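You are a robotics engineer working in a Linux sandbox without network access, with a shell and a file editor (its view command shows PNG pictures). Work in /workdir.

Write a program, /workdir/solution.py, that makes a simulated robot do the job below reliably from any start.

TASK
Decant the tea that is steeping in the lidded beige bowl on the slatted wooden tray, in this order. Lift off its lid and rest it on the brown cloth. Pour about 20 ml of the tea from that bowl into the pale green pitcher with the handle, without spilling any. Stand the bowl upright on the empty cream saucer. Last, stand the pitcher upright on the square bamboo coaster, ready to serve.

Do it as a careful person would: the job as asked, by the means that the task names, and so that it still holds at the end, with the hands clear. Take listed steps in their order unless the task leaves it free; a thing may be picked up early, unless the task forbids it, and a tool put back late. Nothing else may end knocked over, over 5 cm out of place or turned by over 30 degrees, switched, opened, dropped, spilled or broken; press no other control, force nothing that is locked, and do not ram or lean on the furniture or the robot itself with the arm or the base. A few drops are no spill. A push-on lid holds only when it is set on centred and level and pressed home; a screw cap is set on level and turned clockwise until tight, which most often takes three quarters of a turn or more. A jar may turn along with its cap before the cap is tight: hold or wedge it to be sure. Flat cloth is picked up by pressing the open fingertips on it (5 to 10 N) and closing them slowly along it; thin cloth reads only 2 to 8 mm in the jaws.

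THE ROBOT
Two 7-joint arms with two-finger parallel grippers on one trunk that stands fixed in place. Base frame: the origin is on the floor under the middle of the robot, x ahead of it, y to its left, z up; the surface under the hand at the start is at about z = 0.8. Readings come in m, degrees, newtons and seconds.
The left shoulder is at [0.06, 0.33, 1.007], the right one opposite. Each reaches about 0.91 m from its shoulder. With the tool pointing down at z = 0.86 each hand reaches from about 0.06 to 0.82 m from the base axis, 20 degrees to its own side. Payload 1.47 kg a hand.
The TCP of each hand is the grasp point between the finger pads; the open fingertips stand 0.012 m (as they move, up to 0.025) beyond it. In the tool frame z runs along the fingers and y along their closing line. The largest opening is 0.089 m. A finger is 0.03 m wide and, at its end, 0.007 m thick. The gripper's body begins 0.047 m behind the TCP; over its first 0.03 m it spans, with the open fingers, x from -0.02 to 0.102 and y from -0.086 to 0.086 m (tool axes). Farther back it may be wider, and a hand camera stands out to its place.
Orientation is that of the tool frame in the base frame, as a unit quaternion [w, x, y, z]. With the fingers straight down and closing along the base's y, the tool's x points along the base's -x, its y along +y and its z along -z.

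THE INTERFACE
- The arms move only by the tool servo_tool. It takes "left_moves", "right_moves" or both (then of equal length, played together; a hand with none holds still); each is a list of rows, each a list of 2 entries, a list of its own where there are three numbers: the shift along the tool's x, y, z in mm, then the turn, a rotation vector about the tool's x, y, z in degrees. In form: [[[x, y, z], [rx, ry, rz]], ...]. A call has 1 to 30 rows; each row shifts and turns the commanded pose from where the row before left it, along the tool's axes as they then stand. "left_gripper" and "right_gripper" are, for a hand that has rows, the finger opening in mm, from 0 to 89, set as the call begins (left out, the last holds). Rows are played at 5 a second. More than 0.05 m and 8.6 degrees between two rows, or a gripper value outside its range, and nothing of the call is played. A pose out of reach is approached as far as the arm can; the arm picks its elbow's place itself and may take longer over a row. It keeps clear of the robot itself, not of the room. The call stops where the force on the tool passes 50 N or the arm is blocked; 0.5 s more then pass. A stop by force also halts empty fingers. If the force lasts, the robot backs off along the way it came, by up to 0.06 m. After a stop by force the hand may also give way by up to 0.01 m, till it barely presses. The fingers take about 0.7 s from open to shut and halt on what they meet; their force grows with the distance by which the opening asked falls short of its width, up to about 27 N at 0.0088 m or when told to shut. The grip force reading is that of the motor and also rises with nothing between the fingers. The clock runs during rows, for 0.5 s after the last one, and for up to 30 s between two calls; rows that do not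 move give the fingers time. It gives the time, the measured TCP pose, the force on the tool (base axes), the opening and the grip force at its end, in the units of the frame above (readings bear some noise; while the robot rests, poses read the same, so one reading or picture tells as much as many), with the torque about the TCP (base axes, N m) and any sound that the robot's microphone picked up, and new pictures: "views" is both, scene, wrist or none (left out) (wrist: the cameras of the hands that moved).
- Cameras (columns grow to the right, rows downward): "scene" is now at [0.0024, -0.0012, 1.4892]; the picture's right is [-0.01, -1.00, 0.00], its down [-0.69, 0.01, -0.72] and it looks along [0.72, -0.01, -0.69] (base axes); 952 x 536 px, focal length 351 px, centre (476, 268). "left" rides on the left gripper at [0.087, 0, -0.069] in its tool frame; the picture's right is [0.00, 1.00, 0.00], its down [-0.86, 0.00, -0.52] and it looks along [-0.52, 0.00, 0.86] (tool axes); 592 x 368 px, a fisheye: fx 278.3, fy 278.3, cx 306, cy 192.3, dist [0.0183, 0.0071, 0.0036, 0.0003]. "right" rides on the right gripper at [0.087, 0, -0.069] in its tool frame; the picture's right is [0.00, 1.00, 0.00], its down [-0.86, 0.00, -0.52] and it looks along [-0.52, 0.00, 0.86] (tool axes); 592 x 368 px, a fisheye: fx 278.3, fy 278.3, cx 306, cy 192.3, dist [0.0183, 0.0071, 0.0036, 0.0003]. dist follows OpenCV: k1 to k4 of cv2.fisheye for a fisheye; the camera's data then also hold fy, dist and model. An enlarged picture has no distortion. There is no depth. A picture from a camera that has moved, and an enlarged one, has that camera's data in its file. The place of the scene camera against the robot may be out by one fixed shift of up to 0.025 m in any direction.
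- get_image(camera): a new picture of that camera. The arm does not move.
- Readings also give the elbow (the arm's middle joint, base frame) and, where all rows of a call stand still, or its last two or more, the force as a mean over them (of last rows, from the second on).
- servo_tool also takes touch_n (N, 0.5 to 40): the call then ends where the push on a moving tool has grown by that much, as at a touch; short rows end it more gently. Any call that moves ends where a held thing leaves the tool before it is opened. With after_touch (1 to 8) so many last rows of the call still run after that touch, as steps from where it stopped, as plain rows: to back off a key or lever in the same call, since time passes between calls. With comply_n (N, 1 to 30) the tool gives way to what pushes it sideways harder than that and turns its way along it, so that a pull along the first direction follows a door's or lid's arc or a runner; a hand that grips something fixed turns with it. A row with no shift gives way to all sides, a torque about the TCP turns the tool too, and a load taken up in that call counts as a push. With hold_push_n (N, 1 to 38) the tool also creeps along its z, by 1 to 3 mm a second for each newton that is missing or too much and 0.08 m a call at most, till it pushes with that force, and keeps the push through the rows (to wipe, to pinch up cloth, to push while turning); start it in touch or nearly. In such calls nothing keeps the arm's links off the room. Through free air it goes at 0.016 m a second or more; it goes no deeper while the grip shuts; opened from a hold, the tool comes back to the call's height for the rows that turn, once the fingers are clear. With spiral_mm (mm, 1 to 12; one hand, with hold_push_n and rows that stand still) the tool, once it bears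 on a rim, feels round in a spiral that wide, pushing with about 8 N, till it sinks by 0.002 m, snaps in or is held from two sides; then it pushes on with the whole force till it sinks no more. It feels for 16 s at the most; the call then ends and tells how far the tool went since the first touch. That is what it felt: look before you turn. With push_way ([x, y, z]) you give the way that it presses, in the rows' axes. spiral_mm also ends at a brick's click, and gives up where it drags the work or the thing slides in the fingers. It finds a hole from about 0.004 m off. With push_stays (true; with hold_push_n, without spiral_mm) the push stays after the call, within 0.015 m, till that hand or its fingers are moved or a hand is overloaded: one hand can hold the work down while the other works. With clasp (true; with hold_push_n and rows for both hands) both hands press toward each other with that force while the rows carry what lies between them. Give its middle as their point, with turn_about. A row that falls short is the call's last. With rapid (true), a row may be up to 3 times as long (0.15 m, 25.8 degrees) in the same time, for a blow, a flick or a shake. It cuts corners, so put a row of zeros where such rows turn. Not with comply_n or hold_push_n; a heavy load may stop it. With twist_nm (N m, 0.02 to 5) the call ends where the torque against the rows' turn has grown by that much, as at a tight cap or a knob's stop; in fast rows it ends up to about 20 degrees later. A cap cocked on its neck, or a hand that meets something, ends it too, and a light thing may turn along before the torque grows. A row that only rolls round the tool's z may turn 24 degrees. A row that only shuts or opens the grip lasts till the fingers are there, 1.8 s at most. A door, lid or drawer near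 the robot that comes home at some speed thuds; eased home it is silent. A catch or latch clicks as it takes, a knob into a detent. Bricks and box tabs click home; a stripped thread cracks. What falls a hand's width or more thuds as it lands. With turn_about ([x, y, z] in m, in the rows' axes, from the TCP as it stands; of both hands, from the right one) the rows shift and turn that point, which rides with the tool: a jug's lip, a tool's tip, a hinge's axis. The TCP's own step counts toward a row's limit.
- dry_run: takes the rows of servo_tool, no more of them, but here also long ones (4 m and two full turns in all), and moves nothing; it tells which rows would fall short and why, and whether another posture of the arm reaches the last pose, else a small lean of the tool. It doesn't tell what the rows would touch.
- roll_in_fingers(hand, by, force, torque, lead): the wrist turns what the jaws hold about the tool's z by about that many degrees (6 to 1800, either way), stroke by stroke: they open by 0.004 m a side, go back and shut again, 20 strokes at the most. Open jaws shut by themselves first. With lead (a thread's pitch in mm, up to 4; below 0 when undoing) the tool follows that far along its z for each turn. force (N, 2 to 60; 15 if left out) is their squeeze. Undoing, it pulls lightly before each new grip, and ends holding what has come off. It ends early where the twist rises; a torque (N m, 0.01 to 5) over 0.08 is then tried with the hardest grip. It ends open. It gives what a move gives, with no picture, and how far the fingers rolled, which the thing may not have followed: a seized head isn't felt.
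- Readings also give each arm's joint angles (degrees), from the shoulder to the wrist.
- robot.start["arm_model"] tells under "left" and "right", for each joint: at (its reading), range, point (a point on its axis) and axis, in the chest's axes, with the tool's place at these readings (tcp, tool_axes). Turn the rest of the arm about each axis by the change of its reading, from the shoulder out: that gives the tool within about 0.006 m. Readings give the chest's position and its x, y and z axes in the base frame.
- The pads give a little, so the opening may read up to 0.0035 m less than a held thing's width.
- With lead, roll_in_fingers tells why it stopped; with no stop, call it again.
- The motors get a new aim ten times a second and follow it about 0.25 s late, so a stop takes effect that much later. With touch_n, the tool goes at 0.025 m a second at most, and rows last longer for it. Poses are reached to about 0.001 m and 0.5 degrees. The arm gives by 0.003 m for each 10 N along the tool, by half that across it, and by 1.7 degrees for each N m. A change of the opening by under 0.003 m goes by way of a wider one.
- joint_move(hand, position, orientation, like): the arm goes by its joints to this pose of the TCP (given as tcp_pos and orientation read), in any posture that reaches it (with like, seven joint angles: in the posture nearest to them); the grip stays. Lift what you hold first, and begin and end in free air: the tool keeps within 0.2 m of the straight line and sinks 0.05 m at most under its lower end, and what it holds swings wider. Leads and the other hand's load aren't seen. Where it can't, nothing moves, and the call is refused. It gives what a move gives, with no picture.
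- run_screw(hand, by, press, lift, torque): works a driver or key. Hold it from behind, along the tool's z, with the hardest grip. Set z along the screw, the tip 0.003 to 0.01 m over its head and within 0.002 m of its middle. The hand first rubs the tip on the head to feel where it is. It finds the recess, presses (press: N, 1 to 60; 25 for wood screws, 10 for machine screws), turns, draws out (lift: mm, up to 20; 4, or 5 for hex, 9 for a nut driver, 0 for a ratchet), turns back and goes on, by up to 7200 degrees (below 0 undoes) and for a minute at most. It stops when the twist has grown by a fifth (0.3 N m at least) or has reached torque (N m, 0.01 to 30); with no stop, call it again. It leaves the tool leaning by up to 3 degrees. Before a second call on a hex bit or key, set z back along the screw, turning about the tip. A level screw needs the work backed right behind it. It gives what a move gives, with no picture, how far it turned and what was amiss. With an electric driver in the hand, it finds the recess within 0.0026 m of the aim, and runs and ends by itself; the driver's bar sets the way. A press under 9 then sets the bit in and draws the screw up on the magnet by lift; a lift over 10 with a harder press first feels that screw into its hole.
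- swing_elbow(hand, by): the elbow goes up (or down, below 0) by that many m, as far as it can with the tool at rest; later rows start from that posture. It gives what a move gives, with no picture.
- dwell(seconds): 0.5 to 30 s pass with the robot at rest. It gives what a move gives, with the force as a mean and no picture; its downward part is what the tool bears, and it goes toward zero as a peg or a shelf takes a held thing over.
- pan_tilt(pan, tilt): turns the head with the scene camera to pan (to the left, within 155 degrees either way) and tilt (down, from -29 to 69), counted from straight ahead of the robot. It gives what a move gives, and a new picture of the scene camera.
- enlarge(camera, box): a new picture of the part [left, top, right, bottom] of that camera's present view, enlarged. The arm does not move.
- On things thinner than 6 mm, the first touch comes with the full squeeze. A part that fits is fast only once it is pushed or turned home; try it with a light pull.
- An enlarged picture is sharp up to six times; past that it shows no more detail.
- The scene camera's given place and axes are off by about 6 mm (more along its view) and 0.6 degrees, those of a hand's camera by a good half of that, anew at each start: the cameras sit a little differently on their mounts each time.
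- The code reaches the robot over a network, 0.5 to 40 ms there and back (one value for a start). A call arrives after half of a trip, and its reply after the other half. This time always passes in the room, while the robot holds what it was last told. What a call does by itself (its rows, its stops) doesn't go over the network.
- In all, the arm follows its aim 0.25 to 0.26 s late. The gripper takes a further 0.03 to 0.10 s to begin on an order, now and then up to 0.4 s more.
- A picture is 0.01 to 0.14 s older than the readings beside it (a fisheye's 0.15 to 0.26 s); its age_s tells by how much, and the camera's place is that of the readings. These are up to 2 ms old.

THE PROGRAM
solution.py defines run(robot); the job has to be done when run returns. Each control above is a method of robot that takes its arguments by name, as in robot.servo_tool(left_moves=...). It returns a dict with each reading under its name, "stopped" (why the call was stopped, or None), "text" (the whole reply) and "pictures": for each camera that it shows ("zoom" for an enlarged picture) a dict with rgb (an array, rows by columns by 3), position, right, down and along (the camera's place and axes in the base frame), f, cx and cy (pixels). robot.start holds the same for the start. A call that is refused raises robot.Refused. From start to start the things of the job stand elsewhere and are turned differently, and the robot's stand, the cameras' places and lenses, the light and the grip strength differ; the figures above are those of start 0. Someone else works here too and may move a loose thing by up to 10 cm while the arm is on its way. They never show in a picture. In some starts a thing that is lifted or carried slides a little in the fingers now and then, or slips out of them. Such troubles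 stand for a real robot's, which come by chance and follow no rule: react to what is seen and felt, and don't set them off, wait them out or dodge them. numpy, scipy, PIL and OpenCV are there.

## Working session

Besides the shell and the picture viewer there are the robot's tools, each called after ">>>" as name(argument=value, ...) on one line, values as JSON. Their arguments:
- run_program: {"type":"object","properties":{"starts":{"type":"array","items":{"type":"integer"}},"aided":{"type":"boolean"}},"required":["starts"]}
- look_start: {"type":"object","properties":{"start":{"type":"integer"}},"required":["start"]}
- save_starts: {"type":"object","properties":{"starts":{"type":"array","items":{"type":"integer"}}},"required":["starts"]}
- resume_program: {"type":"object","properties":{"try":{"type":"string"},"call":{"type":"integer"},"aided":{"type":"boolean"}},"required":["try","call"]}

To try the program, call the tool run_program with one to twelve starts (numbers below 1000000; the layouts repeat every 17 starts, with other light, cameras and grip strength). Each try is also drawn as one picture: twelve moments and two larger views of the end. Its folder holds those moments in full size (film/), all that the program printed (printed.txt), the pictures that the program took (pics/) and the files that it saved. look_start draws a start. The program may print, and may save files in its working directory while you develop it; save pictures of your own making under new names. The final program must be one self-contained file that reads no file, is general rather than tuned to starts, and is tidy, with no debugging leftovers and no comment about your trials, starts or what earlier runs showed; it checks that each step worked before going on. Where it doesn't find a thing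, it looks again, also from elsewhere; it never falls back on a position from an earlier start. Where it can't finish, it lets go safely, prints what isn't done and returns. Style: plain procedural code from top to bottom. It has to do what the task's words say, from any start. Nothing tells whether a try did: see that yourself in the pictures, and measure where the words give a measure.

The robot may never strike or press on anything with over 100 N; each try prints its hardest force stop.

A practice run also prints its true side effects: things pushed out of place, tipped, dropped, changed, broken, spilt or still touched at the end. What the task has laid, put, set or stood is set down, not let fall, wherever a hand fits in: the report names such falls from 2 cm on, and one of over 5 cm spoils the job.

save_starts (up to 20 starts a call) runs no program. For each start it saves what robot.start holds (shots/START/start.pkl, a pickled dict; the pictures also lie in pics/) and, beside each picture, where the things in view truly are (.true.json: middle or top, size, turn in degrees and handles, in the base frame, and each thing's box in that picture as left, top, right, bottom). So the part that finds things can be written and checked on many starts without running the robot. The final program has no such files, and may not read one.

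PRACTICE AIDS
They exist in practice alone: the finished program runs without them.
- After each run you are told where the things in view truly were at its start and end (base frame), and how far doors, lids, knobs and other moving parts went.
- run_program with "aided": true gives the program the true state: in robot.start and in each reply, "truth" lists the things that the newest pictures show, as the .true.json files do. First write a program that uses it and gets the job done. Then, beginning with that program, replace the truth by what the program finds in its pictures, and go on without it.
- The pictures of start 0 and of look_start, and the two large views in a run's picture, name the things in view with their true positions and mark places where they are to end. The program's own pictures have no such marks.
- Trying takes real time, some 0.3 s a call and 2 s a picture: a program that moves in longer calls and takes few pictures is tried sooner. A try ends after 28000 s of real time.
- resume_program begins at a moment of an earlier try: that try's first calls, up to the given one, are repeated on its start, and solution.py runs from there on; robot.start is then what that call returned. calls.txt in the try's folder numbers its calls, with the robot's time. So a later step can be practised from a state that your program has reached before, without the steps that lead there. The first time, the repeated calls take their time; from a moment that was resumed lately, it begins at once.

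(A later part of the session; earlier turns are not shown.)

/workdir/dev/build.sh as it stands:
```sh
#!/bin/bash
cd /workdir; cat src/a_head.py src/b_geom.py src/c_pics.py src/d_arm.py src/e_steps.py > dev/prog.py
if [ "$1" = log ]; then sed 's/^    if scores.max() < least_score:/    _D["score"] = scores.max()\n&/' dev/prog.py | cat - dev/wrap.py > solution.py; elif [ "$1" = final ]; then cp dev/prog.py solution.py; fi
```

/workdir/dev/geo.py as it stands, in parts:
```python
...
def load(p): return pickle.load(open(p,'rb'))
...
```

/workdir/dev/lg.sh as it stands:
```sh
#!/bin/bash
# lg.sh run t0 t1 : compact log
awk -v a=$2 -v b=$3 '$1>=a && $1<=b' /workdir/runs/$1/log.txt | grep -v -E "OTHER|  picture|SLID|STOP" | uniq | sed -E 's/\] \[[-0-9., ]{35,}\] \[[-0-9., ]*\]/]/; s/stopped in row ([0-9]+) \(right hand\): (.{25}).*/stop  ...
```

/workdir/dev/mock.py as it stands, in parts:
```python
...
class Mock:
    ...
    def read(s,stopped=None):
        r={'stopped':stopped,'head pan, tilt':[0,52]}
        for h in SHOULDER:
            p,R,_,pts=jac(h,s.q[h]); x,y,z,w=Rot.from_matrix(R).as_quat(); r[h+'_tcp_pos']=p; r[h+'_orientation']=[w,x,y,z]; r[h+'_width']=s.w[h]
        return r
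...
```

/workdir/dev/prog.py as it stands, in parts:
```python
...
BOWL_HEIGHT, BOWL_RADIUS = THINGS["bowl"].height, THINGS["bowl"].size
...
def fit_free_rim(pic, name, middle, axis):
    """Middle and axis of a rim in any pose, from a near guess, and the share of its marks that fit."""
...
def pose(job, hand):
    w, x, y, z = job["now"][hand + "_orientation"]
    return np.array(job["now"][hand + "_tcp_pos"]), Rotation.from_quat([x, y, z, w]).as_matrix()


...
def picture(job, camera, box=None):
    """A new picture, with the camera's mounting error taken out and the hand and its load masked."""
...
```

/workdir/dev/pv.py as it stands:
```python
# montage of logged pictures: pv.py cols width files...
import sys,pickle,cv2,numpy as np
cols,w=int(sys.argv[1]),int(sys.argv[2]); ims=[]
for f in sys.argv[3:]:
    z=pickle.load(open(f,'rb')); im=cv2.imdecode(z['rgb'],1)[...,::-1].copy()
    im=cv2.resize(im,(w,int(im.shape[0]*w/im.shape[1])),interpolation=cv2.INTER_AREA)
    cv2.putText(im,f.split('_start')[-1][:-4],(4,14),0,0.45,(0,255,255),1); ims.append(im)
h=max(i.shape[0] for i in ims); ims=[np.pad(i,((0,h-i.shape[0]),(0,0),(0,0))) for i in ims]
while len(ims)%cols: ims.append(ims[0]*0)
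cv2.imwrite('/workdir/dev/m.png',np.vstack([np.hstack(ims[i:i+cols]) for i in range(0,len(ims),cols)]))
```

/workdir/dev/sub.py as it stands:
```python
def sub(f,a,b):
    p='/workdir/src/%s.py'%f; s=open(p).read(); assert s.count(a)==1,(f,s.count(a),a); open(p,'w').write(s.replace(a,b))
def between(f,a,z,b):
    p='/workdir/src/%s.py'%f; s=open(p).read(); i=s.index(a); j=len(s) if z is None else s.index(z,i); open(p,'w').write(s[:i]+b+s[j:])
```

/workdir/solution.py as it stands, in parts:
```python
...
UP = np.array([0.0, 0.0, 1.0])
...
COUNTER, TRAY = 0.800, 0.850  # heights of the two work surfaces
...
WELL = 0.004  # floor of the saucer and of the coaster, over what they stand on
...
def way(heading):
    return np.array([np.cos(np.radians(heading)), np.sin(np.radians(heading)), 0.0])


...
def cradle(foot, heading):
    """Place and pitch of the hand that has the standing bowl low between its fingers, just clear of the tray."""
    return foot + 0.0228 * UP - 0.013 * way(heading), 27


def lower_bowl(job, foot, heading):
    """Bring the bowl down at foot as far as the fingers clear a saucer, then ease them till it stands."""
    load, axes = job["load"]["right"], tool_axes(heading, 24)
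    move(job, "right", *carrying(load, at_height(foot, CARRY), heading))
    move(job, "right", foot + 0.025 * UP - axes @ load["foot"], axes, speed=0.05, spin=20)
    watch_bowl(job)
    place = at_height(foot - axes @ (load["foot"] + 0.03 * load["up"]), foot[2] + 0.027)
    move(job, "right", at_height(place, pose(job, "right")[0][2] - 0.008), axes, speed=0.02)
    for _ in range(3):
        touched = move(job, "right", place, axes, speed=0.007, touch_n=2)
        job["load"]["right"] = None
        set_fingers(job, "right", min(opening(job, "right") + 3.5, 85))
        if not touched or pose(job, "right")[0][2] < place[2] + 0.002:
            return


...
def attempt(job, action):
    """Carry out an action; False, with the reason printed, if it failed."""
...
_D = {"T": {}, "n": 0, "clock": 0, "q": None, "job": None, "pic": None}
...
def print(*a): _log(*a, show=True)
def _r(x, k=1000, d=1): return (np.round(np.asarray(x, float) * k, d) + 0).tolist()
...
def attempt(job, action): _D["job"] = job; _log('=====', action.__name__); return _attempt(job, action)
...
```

```bash
cd /workdir; for r in 061_start0 061_start2 061_start3 061_start6 061_start8 061_start10 055_start46 055_start55; do echo "== $r"; grep -E "lower_bowl|set_down|now at bowl|find saucer|MOVED|held bowl|find bowl|follow" runs/$r/log.txt | awk '/lower_bowl/{f=1} /stand_pitcher/{f=0} f' | uniq | sed -E 's/\] \[[-0-9., ]{35,}\] /] /; s/stopped in row ([0-9]+) \(right hand\): (.{25}).*/stop \1/; s/\.0([],])/\1/g; s#stand_bowl/set_down/##' | tail -n +5 | cut -c1-120; done; cat dev/exp12.py | head -40
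```

```text
== 061_start0
127.1    picture 23 lower_bowl/watch_bowl/watch_bowl/picture right
127.1    follow True [-27.7, 0.4, 16.8] tilt 11.1 side -0.2 fwd -12.9 err [0.3, 0.9, -0.7]
129.1 lower_bowl r [752.4, -160.3, 903.8] [0.4, 0.1, -0.1] 0.077 17.5  
129.1      held bowl [-1, 0, 9] 11 -96.0
132.7 lower_bowl r [753.5, -160.9, 888.4] [0.3, 0.2, -1.3] 0.076 14.5  stop 15
132.7      held bowl [2, 0, 10] 11 -96.0
133.8 lower_bowl/set_fingers r [753.5, -160.6, 890.1] [0.3, -0.5, 0.1] 0.0794 0.2  
133.8      now at bowl [0.757, -0.153, 0.884] 7
136.5 lower_bowl r [753.8, -161, 882.7] [-0.7, 1.1, 2] 0.0794 0.3  stop 11
137.6 lower_bowl/set_fingers r [753.8, -161, 882.8] [-0.5, 0.2, 1] 0.0821 0.1  
138.8 set_fingers r [753.7, -161.2, 883.9] [0.3, -0.5, 0.1] 0.0852 0.0  
139.9 draw_back/set_fingers r [753.7, -161.1, 884] [0.2, -0.6, 0.3] 0.0852 0.0  
142.8 draw_back/shift r [725.9, -219.3, 912.7] [0.4, 0, 0] 0.0852 0.0  
144.3    find bowl [759, -151.9, 909.5] score 0.99 err [0, 0.1]
144.3    find saucer None score 0.07 err None
== 061_start2
130.3    picture 24 lower_bowl/watch_bowl/watch_bowl/picture right
130.3    follow True [-23.4, 4.6, 10.6] tilt 18.9 side -5.5 fwd -5.9 err [-0.2, 0.7, 0.2]
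132.3 lower_bowl r [751.1, -160.9, 897] [0.5, -0.5, -1.7] 0.0738 15.5  
132.3      held bowl [4, 2, 8] 19 -96.0
135.7 lower_bowl r [750.5, -161, 884.1] [0, -0.3, -0.6] 0.0725 10.3  stop 14
135.7      held bowl [6, 1, 8] 18 -96.0
136.8 lower_bowl/set_fingers r [750.5, -161, 885.2] [-0.6, 0.2, 0.4] 0.0765 2.9  
136.8      now at bowl [0.753, -0.157, 0.884] 6
138.7 lower_bowl r [751.6, -160, 882] [0.8, -0.6, 1.2] 0.0755 0.0  stop 7
138.7 MOVED bowl [0.753, -0.157, 0.884] [0.755, -0.154, 0.883] 0
139.8 lower_bowl/set_fingers r [750.9, -160.1, 882.3] [1.2, -0.1, 1.3] 0.0782 0.0  
140.9 set_fingers r [750.6, -160.2, 883.2] [0, 0.2, -0.8] 0.0812 0.1  
142.1 draw_back/set_fingers r [750.6, -160.2, 884.2] [0.2, -0.8, 0.6] 0.0851 0.1  
144.8 draw_back/shift r [724.2, -218.6, 914.3] [1.3, -0.7, 0.7] 0.0851 0.0  
146.3    find bowl [753.8, -153.3, 909.5] score 0.98 err [-0.2, 0.7]
146.3    find saucer None score 0.08 err None
== 061_start3
180.0    picture 38 lower_bowl/watch_bowl/watch_bowl/picture right
180.0    follow True [-22.6, 4.8, 13.7] tilt 16.6 side -4.8 fwd -7.7 err [0.8, 0.2, -1.1]
182.2 lower_bowl r [750.2, -161.9, 898.5] [0.8, 0.5, -1.2] 0.0738 9.1  
182.2      held bowl [6, 2, 9] 17 -96.0
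185.3 lower_bowl r [749.8, -160.5, 884.7] [-0.5, -0.4, -0.8] 0.0738 9.8  stop 13
185.3      held bowl [5, 2, 9] 17 -96.0
186.6 lower_bowl/set_fingers r [750.5, -160.3, 884.6] [-0.1, 0.5, -1.1] 0.0777 2.0  
186.6      now at bowl [0.754, -0.155, 0.883] 3
188.5 lower_bowl r [748.5, -160.6, 882.6] [1.8, 0.1, 2.3] 0.0765 0.1  
189.6 lower_bowl/set_fingers r [748.8, -160.8, 882.3] [1.9, -0.6, 3.1] 0.0798 0.1  
190.7 set_fingers r [748.3, -160.9, 882.5] [1.9, 0.5, 1.2] 0.0824 0.0  
191.8 draw_back/set_fingers r [748.1, -160.6, 883.3] [0.7, 0.4, 0.1] 0.0848 0.2  
194.5 draw_back/shift r [721.2, -218.8, 912] [-0.8, -0.3, 0.5] 0.0848 0.1  
196.0    find bowl [751.2, -153.1, 909.5] score 0.98 err [0.2, 0.9]
196.0    find saucer None score 0.08 err None
== 061_start6
207.8    picture 43 lower_bowl/watch_bowl/watch_bowl/picture right
207.8    follow True [-23.7, 4.1, 10] tilt 23.0 side -5.2 fwd -1.7 err [0, 1.3, -0.6]
210.0 lower_bowl r [774, -62.6, 896.2] [0.3, -0.8, -1.2] 0.074 11.1  
210.0      held bowl [3, 2, 8] 24 -97.0
213.0 lower_bowl r [774.7, -61, 886.1] [0.5, -0.1, 0.6] 0.0733 8.9  stop 12
213.0      held bowl [4, 1, 8] 24 -98.0
214.1 lower_bowl/set_fingers r [774.7, -61.1, 885.8] [0, 0, -0.3] 0.0774 0.4  
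214.1      now at bowl [0.778, -0.058, 0.885] 11
216.1 lower_bowl r [774.6, -62.4, 883] [-0.4, 1.1, 1.3] 0.0767 0.0  stop 7
217.2 lower_bowl/set_fingers r [774.6, -62.6, 883] [0.3, -1, 0.7] 0.0799 0.1  
218.8 lower_bowl r [774.9, -62.1, 882.9] [0.8, -0.6, 0.3] 0.0799 0.0  stop 5
219.9 lower_bowl/set_fingers r [774.9, -62, 883] [1.5, 0.3, 0.6] 0.0825 0.0  
221.0 set_fingers r [774.3, -61.7, 883.4] [-0.2, 0.8, 1.1] 0.0857 0.5  
222.1 draw_back/set_fingers r [774.3, -61.7, 885.5] [-0.7, 0.4, -0.2] 0.0857 0.1  
225.0 draw_back/shift r [753.7, -122.3, 913.4] [0.1, -0.5, -0.1] 0.0857 0.0  
226.5    find bowl [775.8, -55, 909.5] score 0.98 err [-1.2, 2]
226.5    find saucer None score 0.08 err None
== 061_start8
131.1    picture 24 lower_bowl/watch_bowl/watch_bowl/picture right
131.1    follow True [-24, 6.6, 8.4] tilt 22.2 side -6.6 fwd -2.6 err [1, 1, -0.1]
133.3 lower_bowl r [799.5, -208.7, 896.7] [0.2, 0, -1.8] 0.0749 9.3  
133.3      held bowl [4, 2, 6] 23 -103.0
136.4 lower_bowl r [799.1, -208.8, 885.1] [-0.2, 0.2, -0.2] 0.0736 7.3  stop 13
136.4      held bowl [5, 2, 7] 23 -103.0
137.5 lower_bowl/set_fingers r [799.1, -209, 885.1] [0, 0.1, 0.2] 0.077 0.1  
137.5      now at bowl [0.803, -0.207, 0.886] 13
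139.5 lower_bowl r [800, -207.9, 883.3] [-0.3, -0.1, 0.5] 0.077 0.1  stop 7
139.5 MOVED bowl [0.803, -0.207, 0.886] [0.805, -0.204, 0.885] 9
140.6 lower_bowl/set_fingers r [800, -208.1, 883.4] [0.4, -0.1, 0.6] 0.0804 0.1  
142.0 lower_bowl r [799.8, -208.1, 882.8] [0.8, 0.8, 1.8] 0.0804 0.0  stop 4
143.1 lower_bowl/set_fingers r [799.9, -208.2, 883] [1.3, -0.6, 1.1] 0.084 0.0  
144.2 set_fingers r [799.9, -208.2, 883] [0.8, -0.6, -0.3] 0.0871 0.1  
145.4 draw_back/set_fingers r [799.8, -208.4, 884.8] [-0.3, 0.5, 0.6] 0.0871 0.1  
148.3 draw_back/shift r [767.3, -263.3, 913.3] [-0.5, -0.4, 0.3] 0.0871 0.1  
149.8    find bowl [805.9, -202.5, 909.5] score 0.99 err [0.9, 1.5]
149.8    find saucer None score 0.08 err None
== 061_start10
126.7    picture 24 lower_bowl/watch_bowl/watch_bowl/picture right
126.7    follow True [-26.5, -0.4, 13.8] tilt 12.2 side 0.4 fwd -11.5 err [0.5, 0.5, 0.2]
128.7 lower_bowl r [751.4, -209.6, 900.7] [0.9, 0.1, -1] 0.0766 17.8  
128.7      held bowl [1, 0, 8] 12 -100.0
132.1 lower_bowl r [751.6, -209.9, 888] [0.3, -1, -0.1] 0.0766 17.4  stop 14
132.1      held bowl [0, 0, 7] 12 -100.0
133.2 lower_bowl/set_fingers r [751.6, -209.8, 887.7] [0.1, -0.2, -1.7] 0.0806 3.1  
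133.2      now at bowl [0.755, -0.205, 0.883] 4
135.3 lower_bowl r [751.9, -210.1, 882.6] [-0.2, 0, 0.9] 0.0798 0.0  stop 8
136.4 lower_bowl/set_fingers r [751.9, -210.3, 882.8] [0.3, -0.4, 0.1] 0.083 0.0  
137.5 set_fingers r [752.1, -210.3, 884] [0.5, 0.5, 0] 0.087 0.1  
138.6 draw_back/set_fingers r [751.8, -210.4, 884.8] [0.3, -0.9, 0.2] 0.087 0.1  
141.3 draw_back/shift r [719.9, -266.1, 912.9] [-0.5, -0.1, -0.8] 0.087 0.1  
142.8    find bowl [756, -202.8, 909.5] score 0.97 err [0, 1.2]
142.8    find saucer None score 0.07 err None
== 055_start46
126.8    picture 24 lower_bowl/watch_bowl/picture right
126.8    follow True [-16.6, -0.2, 22.6] tilt 1.3 side -0.1 fwd -24.3 err [-0.6, -0.2, -0.6]
128.7 lower_bowl r [751.1, -214.5, 895.9] [-0.4, 0.5, -1] 0.0713 1.5  
128.7      held bowl [9, 0, 11] 2 -102.0
132.3 lower_bowl r [750.8, -213.3, 881.8] [0.5, 0.9, 0.8] 0.0713 1.0  stop 15
132.3      held bowl [9, 1, 11] 2 -102.0
133.4 lower_bowl/set_fingers r [750.8, -213.1, 882.1] [-0.2, 0.9, 1.3] 0.0741 0.1  
133.4      now at bowl [0.758, -0.201, 0.882] 0
134.5 set_fingers r [750.8, -213, 882.3] [-0.8, 0.7, 1.6] 0.0771 0.0  
135.8 draw_back/set_fingers r [750.8, -213.5, 884] [-0.3, -0.7, -0.4] 0.0851 0.1  
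138.5 draw_back/shift r [719.4, -268.4, 912] [0.1, -0.4, -0.5] 0.0851 0.1  
140.0    find bowl [757.6, -200.2, 909.5] score 0.97 err [-0.4, 0.8]
140.0    find saucer None score 0.07 err None
== 055_start55
130.0    picture 25 lower_bowl/watch_bowl/picture right
130.0    follow True [-16.5, 0, 21.5] tilt 0.7 side 0.6 fwd -23.4 err [0, -0.2, -0.3]
131.9 lower_bowl r [749.4, -213.4, 895.2] [0.2, 0.3, -0.5] 0.071 1.1  
131.9      held bowl [10, 0, 10] 1 -101.0
135.4 lower_bowl r [749.4, -212.6, 881.7] [-0.3, -0.3, 0.5] 0.071 1.7  
135.4      held bowl [9, 0, 10] 1 -101.0
136.5 lower_bowl/set_fingers r [749.6, -212.6, 881.9] [-0.5, 0.3, 2.1] 0.0749 0.3  
136.5      now at bowl [0.756, -0.201, 0.882] 0
137.6 set_fingers r [749.7, -212.5, 882.2] [0.1, 0.1, 1.8] 0.078 0.0  
138.9 draw_back/set_fingers r [749.4, -212.6, 883.1] [0.1, -0.8, -0.1] 0.0848 0.0  
141.8 draw_back/shift r [717.5, -269.1, 911.3] [-0.2, -0.2, 0.7] 0.0848 0.0  
143.3    find bowl [756.4, -200.9, 909.5] score 0.99 err [0.4, 0.1]
143.3    find saucer None score 0.08 err None

# ---- experiment: lid drops at given distances along its way
_S = {"at": None, "gone": 0}
_servo0 = servo
def servo(job, hand, rows, **o):
    load = job["load"][hand]
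    if load and load["name"] == "lid" and _S["at"] is not None and not o:
        d = _S["gone"] + np.cumsum([np.linalg.norm(r[0]) / 1000 for r in rows])
        if d[-1] > _S["at"]:
            k = max(int(np.argmax(d > _S["at"])) - 1, 0); _S["at"] = None
            if k: job["now"] = job["robot"].servo_tool(**{hand + "_moves": rows[:k]})
            job["now"] = job["robot"].servo_tool(**{hand + "_moves": rows[k:k + 3], hand + "_gripper": 31})
            job["now"] = job["robot"].servo_tool(**{hand + "_moves": [[[0, 0, 0], [0, 0, 0]]] * 2, hand + "_gripper": 10})
            check_load(job, hand)
        _S["gone"] = d[-1]
    return _servo0(job, hand, rows, **o)
class Quit(Exception): pass
_ffl = find_fallen_lid
def find_fallen_lid(pics, near, b):
    t = _D["T"]["gaiwan lid"]; d = np.subtract(t["handles"][0], t["centre"]); d[2] = 0; a = np.radians(t["tilt"])
    up = np.cos(a) * UP + (np.sin(a) * d / np.linalg.norm(d) if d.any() else 0); up /= np.linalg.norm(up)
    pickle.dump((pics, near, b, t, _D["job"]["place"]), open("survey_%02d.pk" % _D["n"], "wb"))
    if not TRUTH:
        f = _ffl(pics, near, b)
        print("fallen", t["centre"], t["tilt"], None if f is None else ("tilt %.0f" % np.degrees(np.arccos(f[1][2])), _r(f[0] + 0.009 * f[1] - t["centre"], d=0)), "%.2f" % f[2])
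        return f
    print("fallen", t["centre"], t["tilt"], up.round(2))
    if t["tilt"] > 72: raise Quit
    return t["centre"] - 0.009 * up, up
def put_back(job):
    hand = "right"; foot = job["place"]["lid"] - 0.0025 * UP; hd = sidelong(hand, foot); p = foot + 0.0405 * UP - 0.004 * way(hd)
    move(job, hand, p + 0.03 * UP, tool_axes(hd, 50)); take(job, hand, "lid", foot, p, hd, 50)
    load = job["load"][hand]; rim = job["place"]["bowl"]; hd = bearing(hand, rim)
    shift(job, hand, 0.13 * UP)
    move(job, hand, *carrying(load, rim + 0.03 * UP, hd)); set_down(job, hand, rim - LID_SEAT * UP, hd); del job["place"]["lid"]
def _run(robot):
    job = {"robot": robot, "now": robot.start, "place": {}, "tray": None, "grey": {},
           "mount": {camera: np.zeros(6) for camera in ("scene", "left", "right")}, "load": {"right": None, "left": None}}
    attempt(job, look_round)
    k = int(abs(job["place"]["pitcher"][1]) * 1e5) % 10
```

```bash
cd /workdir; cp -r src dev/src_061; python - <<'E'
exec(open('/workdir/dev/sub.py').read())
sub('d_arm','''    """Place and pitch of the hand that has the standing bowl low between its fingers, just clear of the tray."""
    return foot + 0.0228 * UP - 0.013 * way(heading), 27
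''','''    """Place and pitch of the hand with the standing bowl low between its fingers, just clear of tray or saucer."""
    height, pitch = (0.028, 24) if foot[2] > TRAY + WELL / 2 else (0.0228, 27)
    return foot + height * UP - 0.013 * way(heading), pitch
''')
sub('d_arm','''foot - axes @ (load["foot"] + 0.03 * load["up"]), foot[2] + 0.027)''','''foot - axes @ load["foot"], foot[2] + 0.027)''')
E
cat > dev/exp16.py <<'E'


# ======== experiment: the bowl is set down off the saucer's middle
import glob
OFFS = [(0, 0), (-12, 0), (12, 0), (0, 12), (0, -12), (-19, 0), (0, 0)]
_sd = set_down; _o = {"off": None}
def set_down(job, hand, foot, heading):
    if _o["off"]:
        foot = foot + _o["off"][0] / 1000 * way(heading) + _o["off"][1] / 1000 * way(heading + 90)
    return _sd(job, hand, foot, heading)
def _run(robot):
    zs = [pickle.load(open(f, "rb")) for f in glob.glob("/workdir/runs/0[56][15]_*/*_stand_bowl.pkl")]
    z = min(zs, key=lambda z: np.linalg.norm(np.subtract(z["read"]["right_tcp_pos"], robot.start["right_tcp_pos"])) + abs(z["read"]["clock"] - robot.start["clock"]) / 300)
    job = dict(z["job"], robot=robot, now=robot.start); job.setdefault("missing", [])
    _D["T"].update(z["truth"])
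    for off in OFFS:
        _o["off"] = off
        ok = attempt(job, stand_bowl); b, s = _D["T"]["gaiwan bowl"], _D["T"]["gaiwan saucer"]
        print("OFF", off, ok, _r(np.subtract(b["centre"], s["centre"]), d=0), b["tilt"], s["centre"])
        attempt(job, let_go)
E
dev/build.sh log; cat dev/exp16.py >> solution.py
```

```text
(no output)
```

>>> resume_program(try="061_start4", call=78, aided=true)

```text
start 4: the program ran to its end; ended at 504 s after 211 calls; force stops 0; side effects: gaiwan tipped; picture: runs/062_start4/film.png
truly, at the start (base frame, m): gaiwan lid middle [0.674, -0.227, 0.909], turned -90.0 degrees; tea cloth middle [0.563, 0.232, 0.803]; gaiwan bowl middle [0.674, -0.227, 0.878], turned -90.0 degrees; tea pitcher middle [0.291, 0.133, 0.837], turned -107.0 degrees; gaiwan saucer middle [0.756, -0.203, 0.857], turned -90.0 degrees; bamboo coaster middle [0.426, -0.178, 0.804], turned 30.0 degrees; tea cup middle [0.61, -0.055, 0.866], turned -90.0 degrees
truly, at the end (base frame, m): gaiwan lid middle [0.563, 0.234, 0.816], turned -53.0 degrees; tea cloth middle [0.563, 0.232, 0.803]; gaiwan bowl middle [0.755, -0.198, 0.884], turned -144.0 degrees; tea pitcher middle [0.291, 0.133, 0.837], turned -107.0 degrees; gaiwan saucer middle [0.762, -0.192, 0.857], turned -94.0 degrees; bamboo coaster middle [0.426, -0.178, 0.804], turned 30.0 degrees; fifth tassel lock middle [0.568, -0.241, 0.857], turned to -1.3 degrees (shut -80.0, open 80.0); fourth tassel lock middle [0.568, -0.237, 0.858], turned to -1.4 degrees (shut -80.0, open 80.0); third tassel lock middle [0.568, -0.232, 0.858], turned to -1.4 degrees (shut -80.0, open 80.0); first tassel lock middle [0.569, -0.223, 0.857], turned to -1.3 degrees (shut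 -80.0, open 80.0); tassel middle [0.595, -0.239, 0.858], turned to 0.9 degrees (shut -70.0, open 70.0); fifth tassel lock tip middle [0.537, -0.241, 0.841], turned to -0.2 degrees (shut -80.0, open 80.0); fourth tassel lock tip middle [0.538, -0.234, 0.842], turned to -0.3 degrees (shut -80.0, open 80.0); tea scale tare button middle [0.502, 0.465, 0.819], slid to -0.0 (shut 0.0, open 0.002); third tassel lock tip middle [0.536, -0.226, 0.842], turned to 1.0 degrees (shut -80.0, open 80.0); second tassel lock tip middle [0.537, -0.219, 0.842], turned to 1.0 degrees (shut -80.0, open 80.0)
truly, parts that move: tea scale tare button slides from 0 (shut) to 2 (open) mm: -0 at the start, -0 to -0 on the way, -0 at the end; fifth tassel lock turns from -80 (shut) to 80 (open) degrees: -0.1 at the start, -1.3 to -0.1 on the way, -1.3 at the end; fourth tassel lock turns from -80 (shut) to 80 (open) degrees: -0.1 at the start, -1.4 to -0.1 on the way, -1.4 at the end; third tassel lock turns from -80 (shut) to 80 (open) degrees: -0.1 at the start, -1.4 to -0.1 on the way, -1.4 at the end; tassel turns from -70 (shut) to 70 (open) degrees: 0 at the start, 0 to 0.9 on the way, 0.9 at the end; first tassel lock turns from -80 (shut) to 80 (open) degrees: -0.1 at the start, -1.3 to -0.1 on the way, -1.3 at the end; fifth tassel lock tip turns from -80 (shut) to 80 (open) degrees: 0 at the start, -0.2 to 0 on the way, -0.2 at the end; fourth tassel lock tip turns from -80 (shut) to 80 (open) degrees: 0 at the start, -0.3 to 0 on the way, -0.3 at the end
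163 OFF (0, 0) True [3.0, 7.0, 25.0] 0 [0.755, -0.202, 0.857]
224 stand_bowl: the bowl is not in the middle of the saucer
224 OFF (-12, 0) False [-5.0, -10.0, 25.0] 0 [0.755, -0.202, 0.857]
283 stand_bowl: the bowl is not in the middle of the saucer
283 OFF (12, 0) False [7.0, 11.0, 25.0] 0 [0.756, -0.203, 0.857]
322 STOP stand_bowl/set_down/set_down/lower_bowl stopped in row 5 (right hand): the held thing left the tool; the commanded pose is now the measured one
324 SLID bowl [5.0, 2.0, 14.0] [3.0, 2.0, 11.0] 14
332 SLID bowl [2.0, 2.0, 11.0] [5.0, 1.0, 12.0] 27
342 MOVED bowl [0.749, -0.189, 0.882] [0.745, -0.192, 0.882] 0
343 stand_bowl: the bowl is not in the middle of the saucer
343 OFF (0, 12) False [-9.0, 9.0, 25.0] 0 [0.754, -0.201, 0.857]
404 stand_bowl: the bowl is not in the middle of the saucer
404 OFF (0, -12) False [7.0, -3.0, 25.0] 0 [0.758, -0.201, 0.857]
429 MOVED saucer [0.758, -0.201, 0.857] [0.755, -0.199, 0.857] 0
462 stand_bowl: the bowl is not in the middle of the saucer
462 OFF (-19, 0) False [-8.0, -13.0, 27.0] 7 [0.754, -0.198, 0.857]
488 MOVED bowl [0.746, -0.211, 0.884] [0.752, -0.2, 0.882] 0
488 MOVED saucer [0.754, -0.198, 0.857] [0.762, -0.192, 0.857] 0
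495 stand_bowl: the bowl is not in the fingers
495 OFF (0, 0) False [-12.0, -12.0, 70.0] 12 [0.762, -0.192, 0.857]
```

```bash
cd /workdir; dev/lg.sh 062_start4 133 164; dev/lg.sh 062_start4 305 343;  dev/lg.sh 062_start4 475 505; ls runs/062_start4/*.pkl | tail -8
```

```text
136.0 stand_bowl r [612.4, -210.5, 977.3] 0.073 9.8   | [4, 0, 6] 3 -95.0
138.6 stand_bowl/sight r [623.7, -216.1, 972.2] 0.073 9.3   | [5, 0, 6] 29 -101.0
138.6    follow True [-23.8, 0.5, 9] tilt 30.0 side -0.2 fwd -6.1 err [-0.1, 0.1, -0.8]
138.6    find saucer [756, -202.5, 861] score 1.00 err [0, 0.5]
141.2 stand_bowl/set_down/set_down/lower_bowl r [751.6, -208.2, 961.4] 0.073 10.0   | [4, 0, 7] 2 -95.0
143.7 stand_bowl/set_down/set_down/lower_bowl r [757.1, -202.1, 904.5] 0.073 9.7   | [4, 0, 6] 18 -94.0
143.7    follow True [-23.7, 1.3, 9.5] tilt 17.8 side -1.0 fwd -5.8 err [0.6, 0.3, -0.4]
145.7 stand_bowl/set_down/set_down/lower_bowl r [755, -200.3, 896.5] 0.073 9.6   | [4, 0, 6] 19 -94.0
149.0 stand_bowl/set_down/set_down/lower_bowl r [756.9, -200.8, 883.9] 0.0723 7.9  stop 14 the force on the tool cha | [5, 0, 6] 17 -94.0
150.1 stand_bowl/set_down/set_down/lower_bowl/set_fingers r [757.1, -202.3, 885.4] 0.0766 0.2  
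150.1      now at bowl [0.759, -0.198, 0.884] 8
152.0 stand_bowl/set_down/set_down/lower_bowl r [755.7, -201.3, 882.9] 0.0766 0.1  stop 7 the force on the tool cha
153.1 stand_bowl/set_down/set_down/lower_bowl/set_fingers r [755.8, -201.3, 883.1] 0.0804 0.0  
154.9 stand_bowl/set_down/set_down/lower_bowl r [755.6, -201.1, 883.1] 0.0804 0.0  stop 6 the force on the tool cha
156.0 stand_bowl/set_down/set_down/lower_bowl/set_fingers r [755.6, -201.1, 883.2] 0.0839 0.1  
157.1 stand_bowl/set_down/set_down/set_fingers r [755.6, -201.1, 883.2] 0.0872 0.0  
158.2 stand_bowl/set_down/set_down/draw_back/set_fingers r [755.5, -201, 885.1] 0.0872 0.0  
161.2 stand_bowl/set_down/set_down/draw_back/shift r [724.3, -257.5, 913.1] 0.0872 0.1  
162.7 stand_bowl/sight r [723.5, -259.6, 930.2] 0.0872 0.1  
162.7    find bowl [757.9, -194.7, 909.5] score 0.98 err [-0.1, 0.3]
162.7    find saucer None score 0.09 err None
162.7 OFF (0, 0) True [3, 7, 25] 0 [0.755, -0.202, 0.857]
162.7 ===== let_go
163.9 let_go/draw_back/set_fingers r [723.7, -259, 931] 0.0872 0.1  


308.6 stand_bowl/lift_bowl/take r [758.1, -205.1, 882.7] 0.0889 0.1  
310.1 stand_bowl/lift_bowl/take/set_fingers r [758.3, -206, 883.8] 0.0743 14.2  
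313.1 stand_bowl/lift_bowl r [755.6, -202.8, 925.6] 0.0743 13.8   | [4, -1, 14] 11 -104.0
313.1    follow True [-21.5, -0.8, 25.2] tilt 10.1 side 0.9 fwd -21.7 err [0.4, 0.2, -0.2]
315.2 stand_bowl/lift_bowl r [755.5, -209.7, 962.6] 0.0743 14.1   | [5, -1, 14] 11 -105.0
317.8 stand_bowl r [606.6, -223.6, 980.2] 0.0743 13.7   | [5, 0, 15] 11 -110.0
320.1 stand_bowl/sight r [617.1, -225.9, 974.3] 0.0743 14.2   | [5, -1, 14] 30 -122.0
320.1    follow True [-21.5, -0.8, 25.2] tilt 30.1 side 0.9 fwd -21.7 err [0.1, 0.4, -0.9]
320.1    find saucer [755.1, -201.3, 861] score 1.00 err [0.1, 0.7]
321.7 stand_bowl/set_down/set_down/lower_bowl r [666.3, -220.8, 969.4] 0.0732 0.1  stop 5 the held thing left the t | [5, 2, 14] 13 -112.0
323.6 stand_bowl/set_down/set_down/lower_bowl r [735, -210.6, 963.5] 0.0749 14.5   | [3, 2, 11] 14 -109.0
326.1 stand_bowl/set_down/set_down/lower_bowl r [739.7, -210.5, 910.1] 0.0749 14.1   | [3, 2, 11] 25 -108.0
326.1    follow True [-25.8, 3.8, 11.1] tilt 25.0 side -4.1 fwd 0.8 err [-0.2, 0.5, -0.6]
328.5 stand_bowl/set_down/set_down/lower_bowl r [740, -192.7, 900.7] 0.0749 14.8   | [2, 2, 11] 26 -108.0
331.9 stand_bowl/set_down/set_down/lower_bowl r [742, -194.5, 887.7] 0.073 10.9  stop 15 the force on the tool cha | [5, 1, 12] 27 -109.0
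333.1 stand_bowl/set_down/set_down/lower_bowl/set_fingers r [741, -194.1, 888.8] 0.0767 0.4  
333.1      now at bowl [0.746, -0.189, 0.886] 15
335.6 stand_bowl/set_down/set_down/lower_bowl r [741.7, -192.8, 881.2] 0.0767 0.3  
336.7 stand_bowl/set_down/set_down/lower_bowl/set_fingers r [742.2, -192.5, 880.7] 0.0799 0.2  
337.8 stand_bowl/set_down/set_down/set_fingers r [741.3, -192.4, 880.9] 0.083 0.1  
338.9 stand_bowl/set_down/set_down/draw_back/set_fingers r [742.4, -192.3, 883.2] 0.0849 0.4  
341.9 stand_bowl/set_down/set_down/draw_back/shift r [710.9, -248.9, 909.9] 0.0849 0.1  
341.9 MOVED bowl [0.749, -0.189, 0.882] [0.745, -0.192, 0.882] 0


475.2 stand_bowl/lift_bowl/go_over/sight r [704.5, -218.2, 1054.8] 0.0884 0.0  
475.2    find bowl [747, -209.3, 909.5] score 0.97 err [1, 1.7]
475.2    find cup [633.9, -162, 882] score 0.82 err None
475.2    find cup None score 0.38 err None
475.2    find saucer None score 0.06 err None
479.0 stand_bowl/lift_bowl r [712.9, -283.6, 973] 0.0884 0.1  
481.0 stand_bowl/lift_bowl/sight r [712.2, -282.4, 912.5] 0.0884 0.1  
481.0    find bowl [745.8, -212.5, 909.5] score 0.89 err [-0.2, -1.5]
486.0 stand_bowl/lift_bowl/take r [741.1, -223.9, 881.4] 0.0884 0.1  
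487.5 stand_bowl/lift_bowl/take/set_fingers r [741, -223.8, 883] 0.0706 1.4  
487.5 MOVED bowl [0.746, -0.211, 0.884] [0.752, -0.2, 0.882] 0
487.5 MOVED saucer [0.754, -0.198, 0.857] [0.762, -0.192, 0.857] 0
490.4 stand_bowl/lift_bowl r [740.3, -224.8, 925.9] 0.0707 2.0   | [7, 0, 22] 12 -136.0
490.4    follow False [-21.7, -0.6, 22.8] tilt 11.0 side 0.2 fwd -22.9 err [-5, -9.5, -0.7]
491.8 stand_bowl/lift_bowl/watch_bowl/rest r [740.3, -224.6, 925.7] 0.0707 2.0   | [6, 0, 22] 12 -136.0
491.8    follow False [-21.7, -0.6, 22.8] tilt 11.0 side 0.2 fwd -22.9 err [-5, -9.3, 0.1]
493.2 stand_bowl/lift_bowl/watch_bowl/rest r [740.3, -224.6, 925.7] 0.0707 2.0   | [6, 0, 22] 12 -136.0
493.2    follow False [-21.7, -0.6, 22.8] tilt 11.0 side 0.2 fwd -22.9 err [-5, -9.3, 0.1]
494.6 stand_bowl/lift_bowl/watch_bowl/rest r [740.3, -224.6, 925.7] 0.0707 1.9   | [6, 0, 22] 12 -136.0
494.6 stand_bowl: the bowl is not in the fingers
494.6 OFF (0, 0) False [-12, -12, 70] 12 [0.762, -0.192, 0.857]
494.6 ===== let_go
495.7 let_go/draw_back/set_fingers r [740.2, -224.8, 926.8] 0.0888 0.0  
495.7      now at bowl [0.755, -0.198, 0.884] 56
498.6 let_go/draw_back/shift r [711.7, -286.2, 941.2] 0.0888 0.1  
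500.7 let_go/park/rise/shift r [711.9, -287, 1030] 0.0888 0.1  
503.5 let_go/park/travel r [470, -379.5, 1220] 0.0888 0.1  
504.2 let_go/park/travel l [469.9, 379.6, 1219.8] 0.0887 0.0  

runs/062_start4/31_stand_bowl.pkl
runs/062_start4/32_stand_bowl.pkl
runs/062_start4/33_stand_bowl.pkl
runs/062_start4/34_stand_bowl.pkl
runs/062_start4/35_stand_bowl.pkl
runs/062_start4/36_stand_bowl.pkl
runs/062_start4/37_stand_bowl.pkl
runs/062_start4/38_stand_bowl.pkl
```

View /workdir/runs/062_start4/film.png

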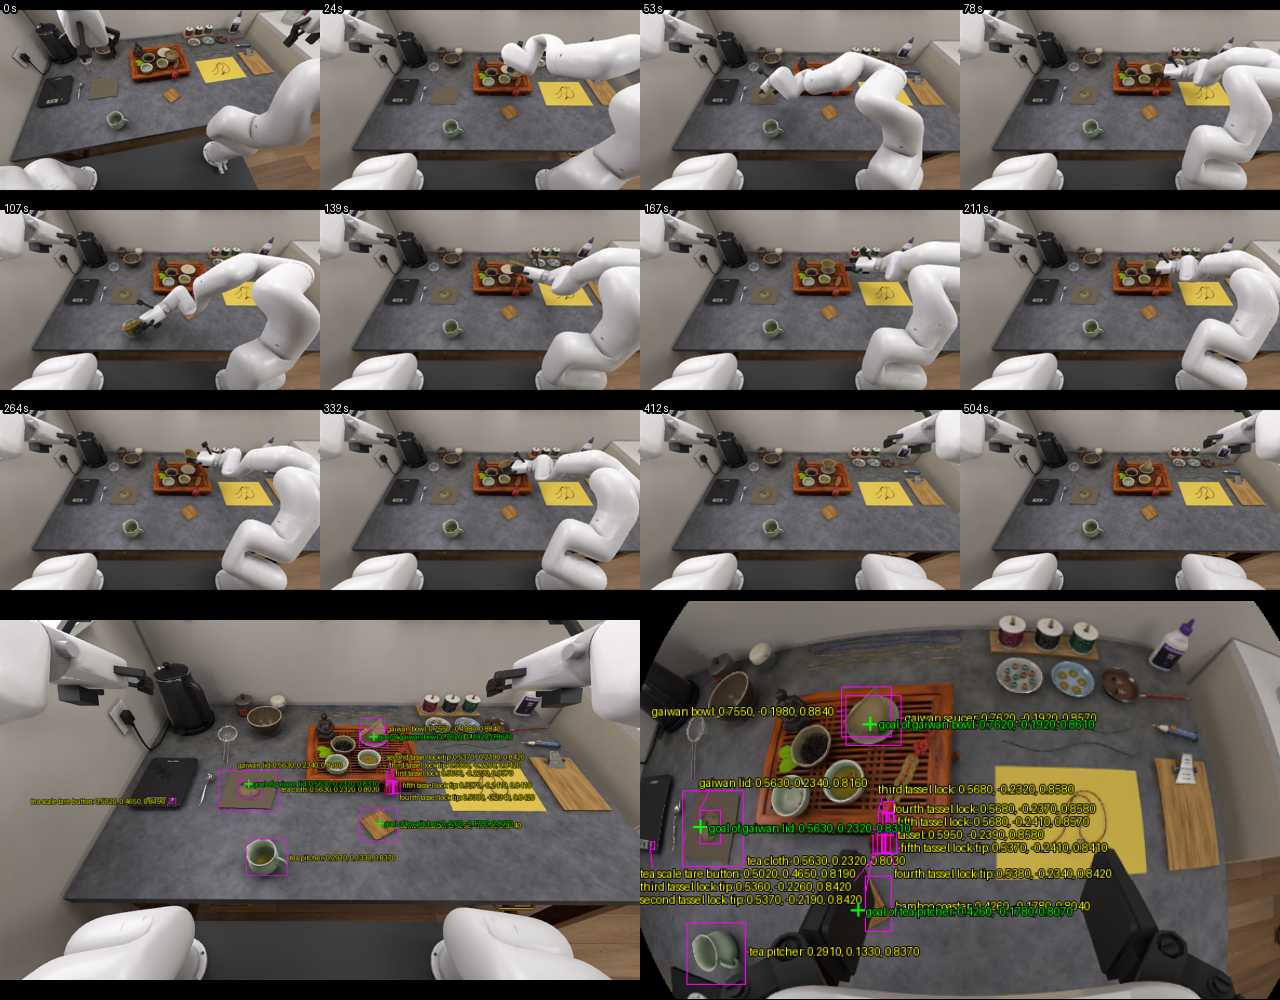

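```bash
cd /workdir; cat dev/pk.py; cat dev/t26.py | head -30; python dev/pv.py 2 592 runs/062_start4/3[46]_stand_bowl.pkl
```

```text
import sys,pickle,cv2,numpy as np,os
cols,w=int(sys.argv[1]),int(sys.argv[2]); ims=[]
for f in sys.argv[3:]:
    im=pickle.load(open(f,'rb'))['rgb']; im=cv2.resize(im,(w,int(w*im.shape[0]/im.shape[1])),interpolation=cv2.INTER_AREA)
    h=int(w*368/592); s=min(1,h/im.shape[0]); im=cv2.resize(im,None,fx=s,fy=s,interpolation=cv2.INTER_AREA); c=np.zeros((h,w,3),np.uint8); c[:im.shape[0],:im.shape[1]]=im[:h,:w]
    cv2.putText(c,os.path.basename(f)[:-4],(4,14),0,0.5,(255,255,0),1); ims.append(c)
while len(ims)%cols: ims.append(ims[0]*0)
cv2.imwrite('/workdir/dev/m.png',np.vstack([np.hstack(ims[i:i+cols]) for i in range(0,len(ims),cols)])[:,:,::-1])
import sys,glob,re,numpy as np
rows=[]
for d in sorted(sum([glob.glob(g) for g in sys.argv[1:]],[])):
    try: L=open(d+'/log.txt').read().splitlines()
    except: continue
    F=[];tt=0;first=None;n=0
    for l in L:
        m=re.search(r'follow True .* tilt ([\d.]+) side ([-\d.]+) fwd ([-\d.]+)',l)
        if m: F.append(tuple(map(float,m.groups())))
        m=re.search(r'held bowl \[.*\] (\d+)',l)
        if m: tt=max(tt,int(m[1]))
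        m=re.search(r'   tea ([\d.]+)',l)
        if m:
            if tt>45 and len(F)>=7:
                s=[f[1] for f in F]; t=F[-2][0]
                print(d[5:],n,'side',lv,s[-7:],'fwd',[f[2] for f in F[-7:]],'tilt',t,tt,'left',m[1])
                if n==0: rows.append((float(m[1]),tt,t,t-s[-2]+np.mean(s[-7:-4]),t-s[-2]+lv,t-s[-2]+np.mean(s[-7:-3]),t-s[-2]))
                n+=1
            lv=F[-1][1] if F else 0;F=[];tt=0
R=np.array(rows)
for k,nm in enumerate(['true','last','mean26-38','level','mean26-45','none'],1):
    p=np.polyfit(R[:,k],R[:,0],1); print(nm,'slope %.2f'%p[0],'res %.2f'%np.std(R[:,0]-np.polyval(p,R[:,k])),'at15 %.2f'%((15-p[1])/p[0]),'vs true %.2f +- %.2f'%(np.mean(R[:,k]-R[:,1]),np.std(R[:,k]-R[:,1])), 'res1.55 %.2f'%np.std(R[:,0]+1.55*R[:,k]))
print(np.std(R[:,0]))
```

View /workdir/dev/m.png

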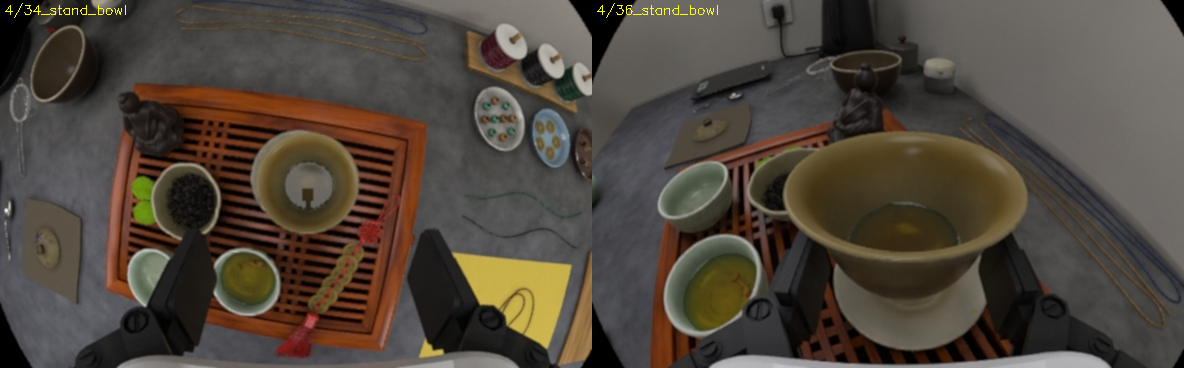

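```bash
cd /workdir; cat > dev/t27.py <<'E'
import sys,glob,pickle,copy,time
exec(open('/workdir/dev/prog.py').read())
class R:
    def __init__(s,z): s.z=dict(z,rgb=cv2.imdecode(z['rgb'],1))
    def get_image(s,camera): return {'pictures':{camera:s.z}}
    def enlarge(s,camera,box): return {'pictures':{'zoom':s.z}}
def load_pic(f):
    z=pickle.load(open(f,'rb')); job=dict(z['job'],robot=R(z),now=z['read']); load=job['load']['right']
    if not load or load['name']!='bowl' or z['cam']!='right': return None
    job['load']={'right':None,'left':None}
    return picture(job,'right'),load,pose(job,'right'),z
if __name__=='__main__':
  for f in sys.argv[1:]:
    r=load_pic(f)
    if not r: continue
    pic,load,(place,axes),z=r
    rim = place + axes @ (load["foot"] + BOWL_HEIGHT * load["up"])
    t=z['truth'].get('gaiwan bowl'); print(f[5:],np.round(axes.T@(t['centre']-place)*1000))
    for x in 8,0,-8:
        for zz in -8,0,8,16,24:
            m,a,s=fit_free_rim(pic,'bowl',rim+axes@[x/1000,0,zz/1000],axes@load['up'])
            print('%.2f/%2.0f/%2.0f'%(s,np.linalg.norm(m-0.028*a-t['centre'])*1000,np.linalg.norm(m-rim)*1000),end='  ')
        print()
E
python dev/t27.py runs/062_start4/36*.pkl runs/061_start4/{31,36,41}*.pkl
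```

```text
062_start4/36_stand_bowl.pkl [ 7.  0. 22.]
0.57/22/ 9  0.52/24/13  0.55/22/ 9  0.93/ 2/22  0.75/ 3/24  
0.42/45/34  0.57/23/ 9  0.52/22/ 9  0.59/10/13  0.48/ 6/14  
0.33/66/106  0.49/22/ 9  0.56/24/11  0.93/ 2/22  0.51/ 5/14  
061_start4/31_stand_bowl.pkl [-23.  -0.  41.]
0.23/58/14  0.28/59/15  0.31/56/14  0.34/49/31  0.33/59/30  
0.00/62/40  0.26/48/ 7  0.28/45/ 9  0.52/50/11  0.34/43/29  
0.58/72/25  0.53/73/26  0.64/41/17  0.28/62/ 8  0.33/35/26  
061_start4/36_stand_bowl.pkl [-22.  -0.  41.]
0.21/60/17  0.28/56/14  0.27/55/17  0.32/45/31  0.33/39/32  
0.74/41/15  0.33/54/12  0.26/59/16  0.32/45/19  0.32/39/33  
0.55/45/16  0.69/42/15  0.70/39/16  0.33/38/17  0.20/23/27  
061_start4/41_stand_bowl.pkl [-22.  -1.  47.]
0.25/96/49  0.35/52/ 7  0.21/62/16  0.27/47/23  0.37/39/33  
0.63/40/22  0.71/32/24  0.65/29/26  0.33/37/35  0.44/38/29  
0.42/81/152  0.72/33/23  0.65/31/25  0.66/30/25  0.97/ 1/55  
```

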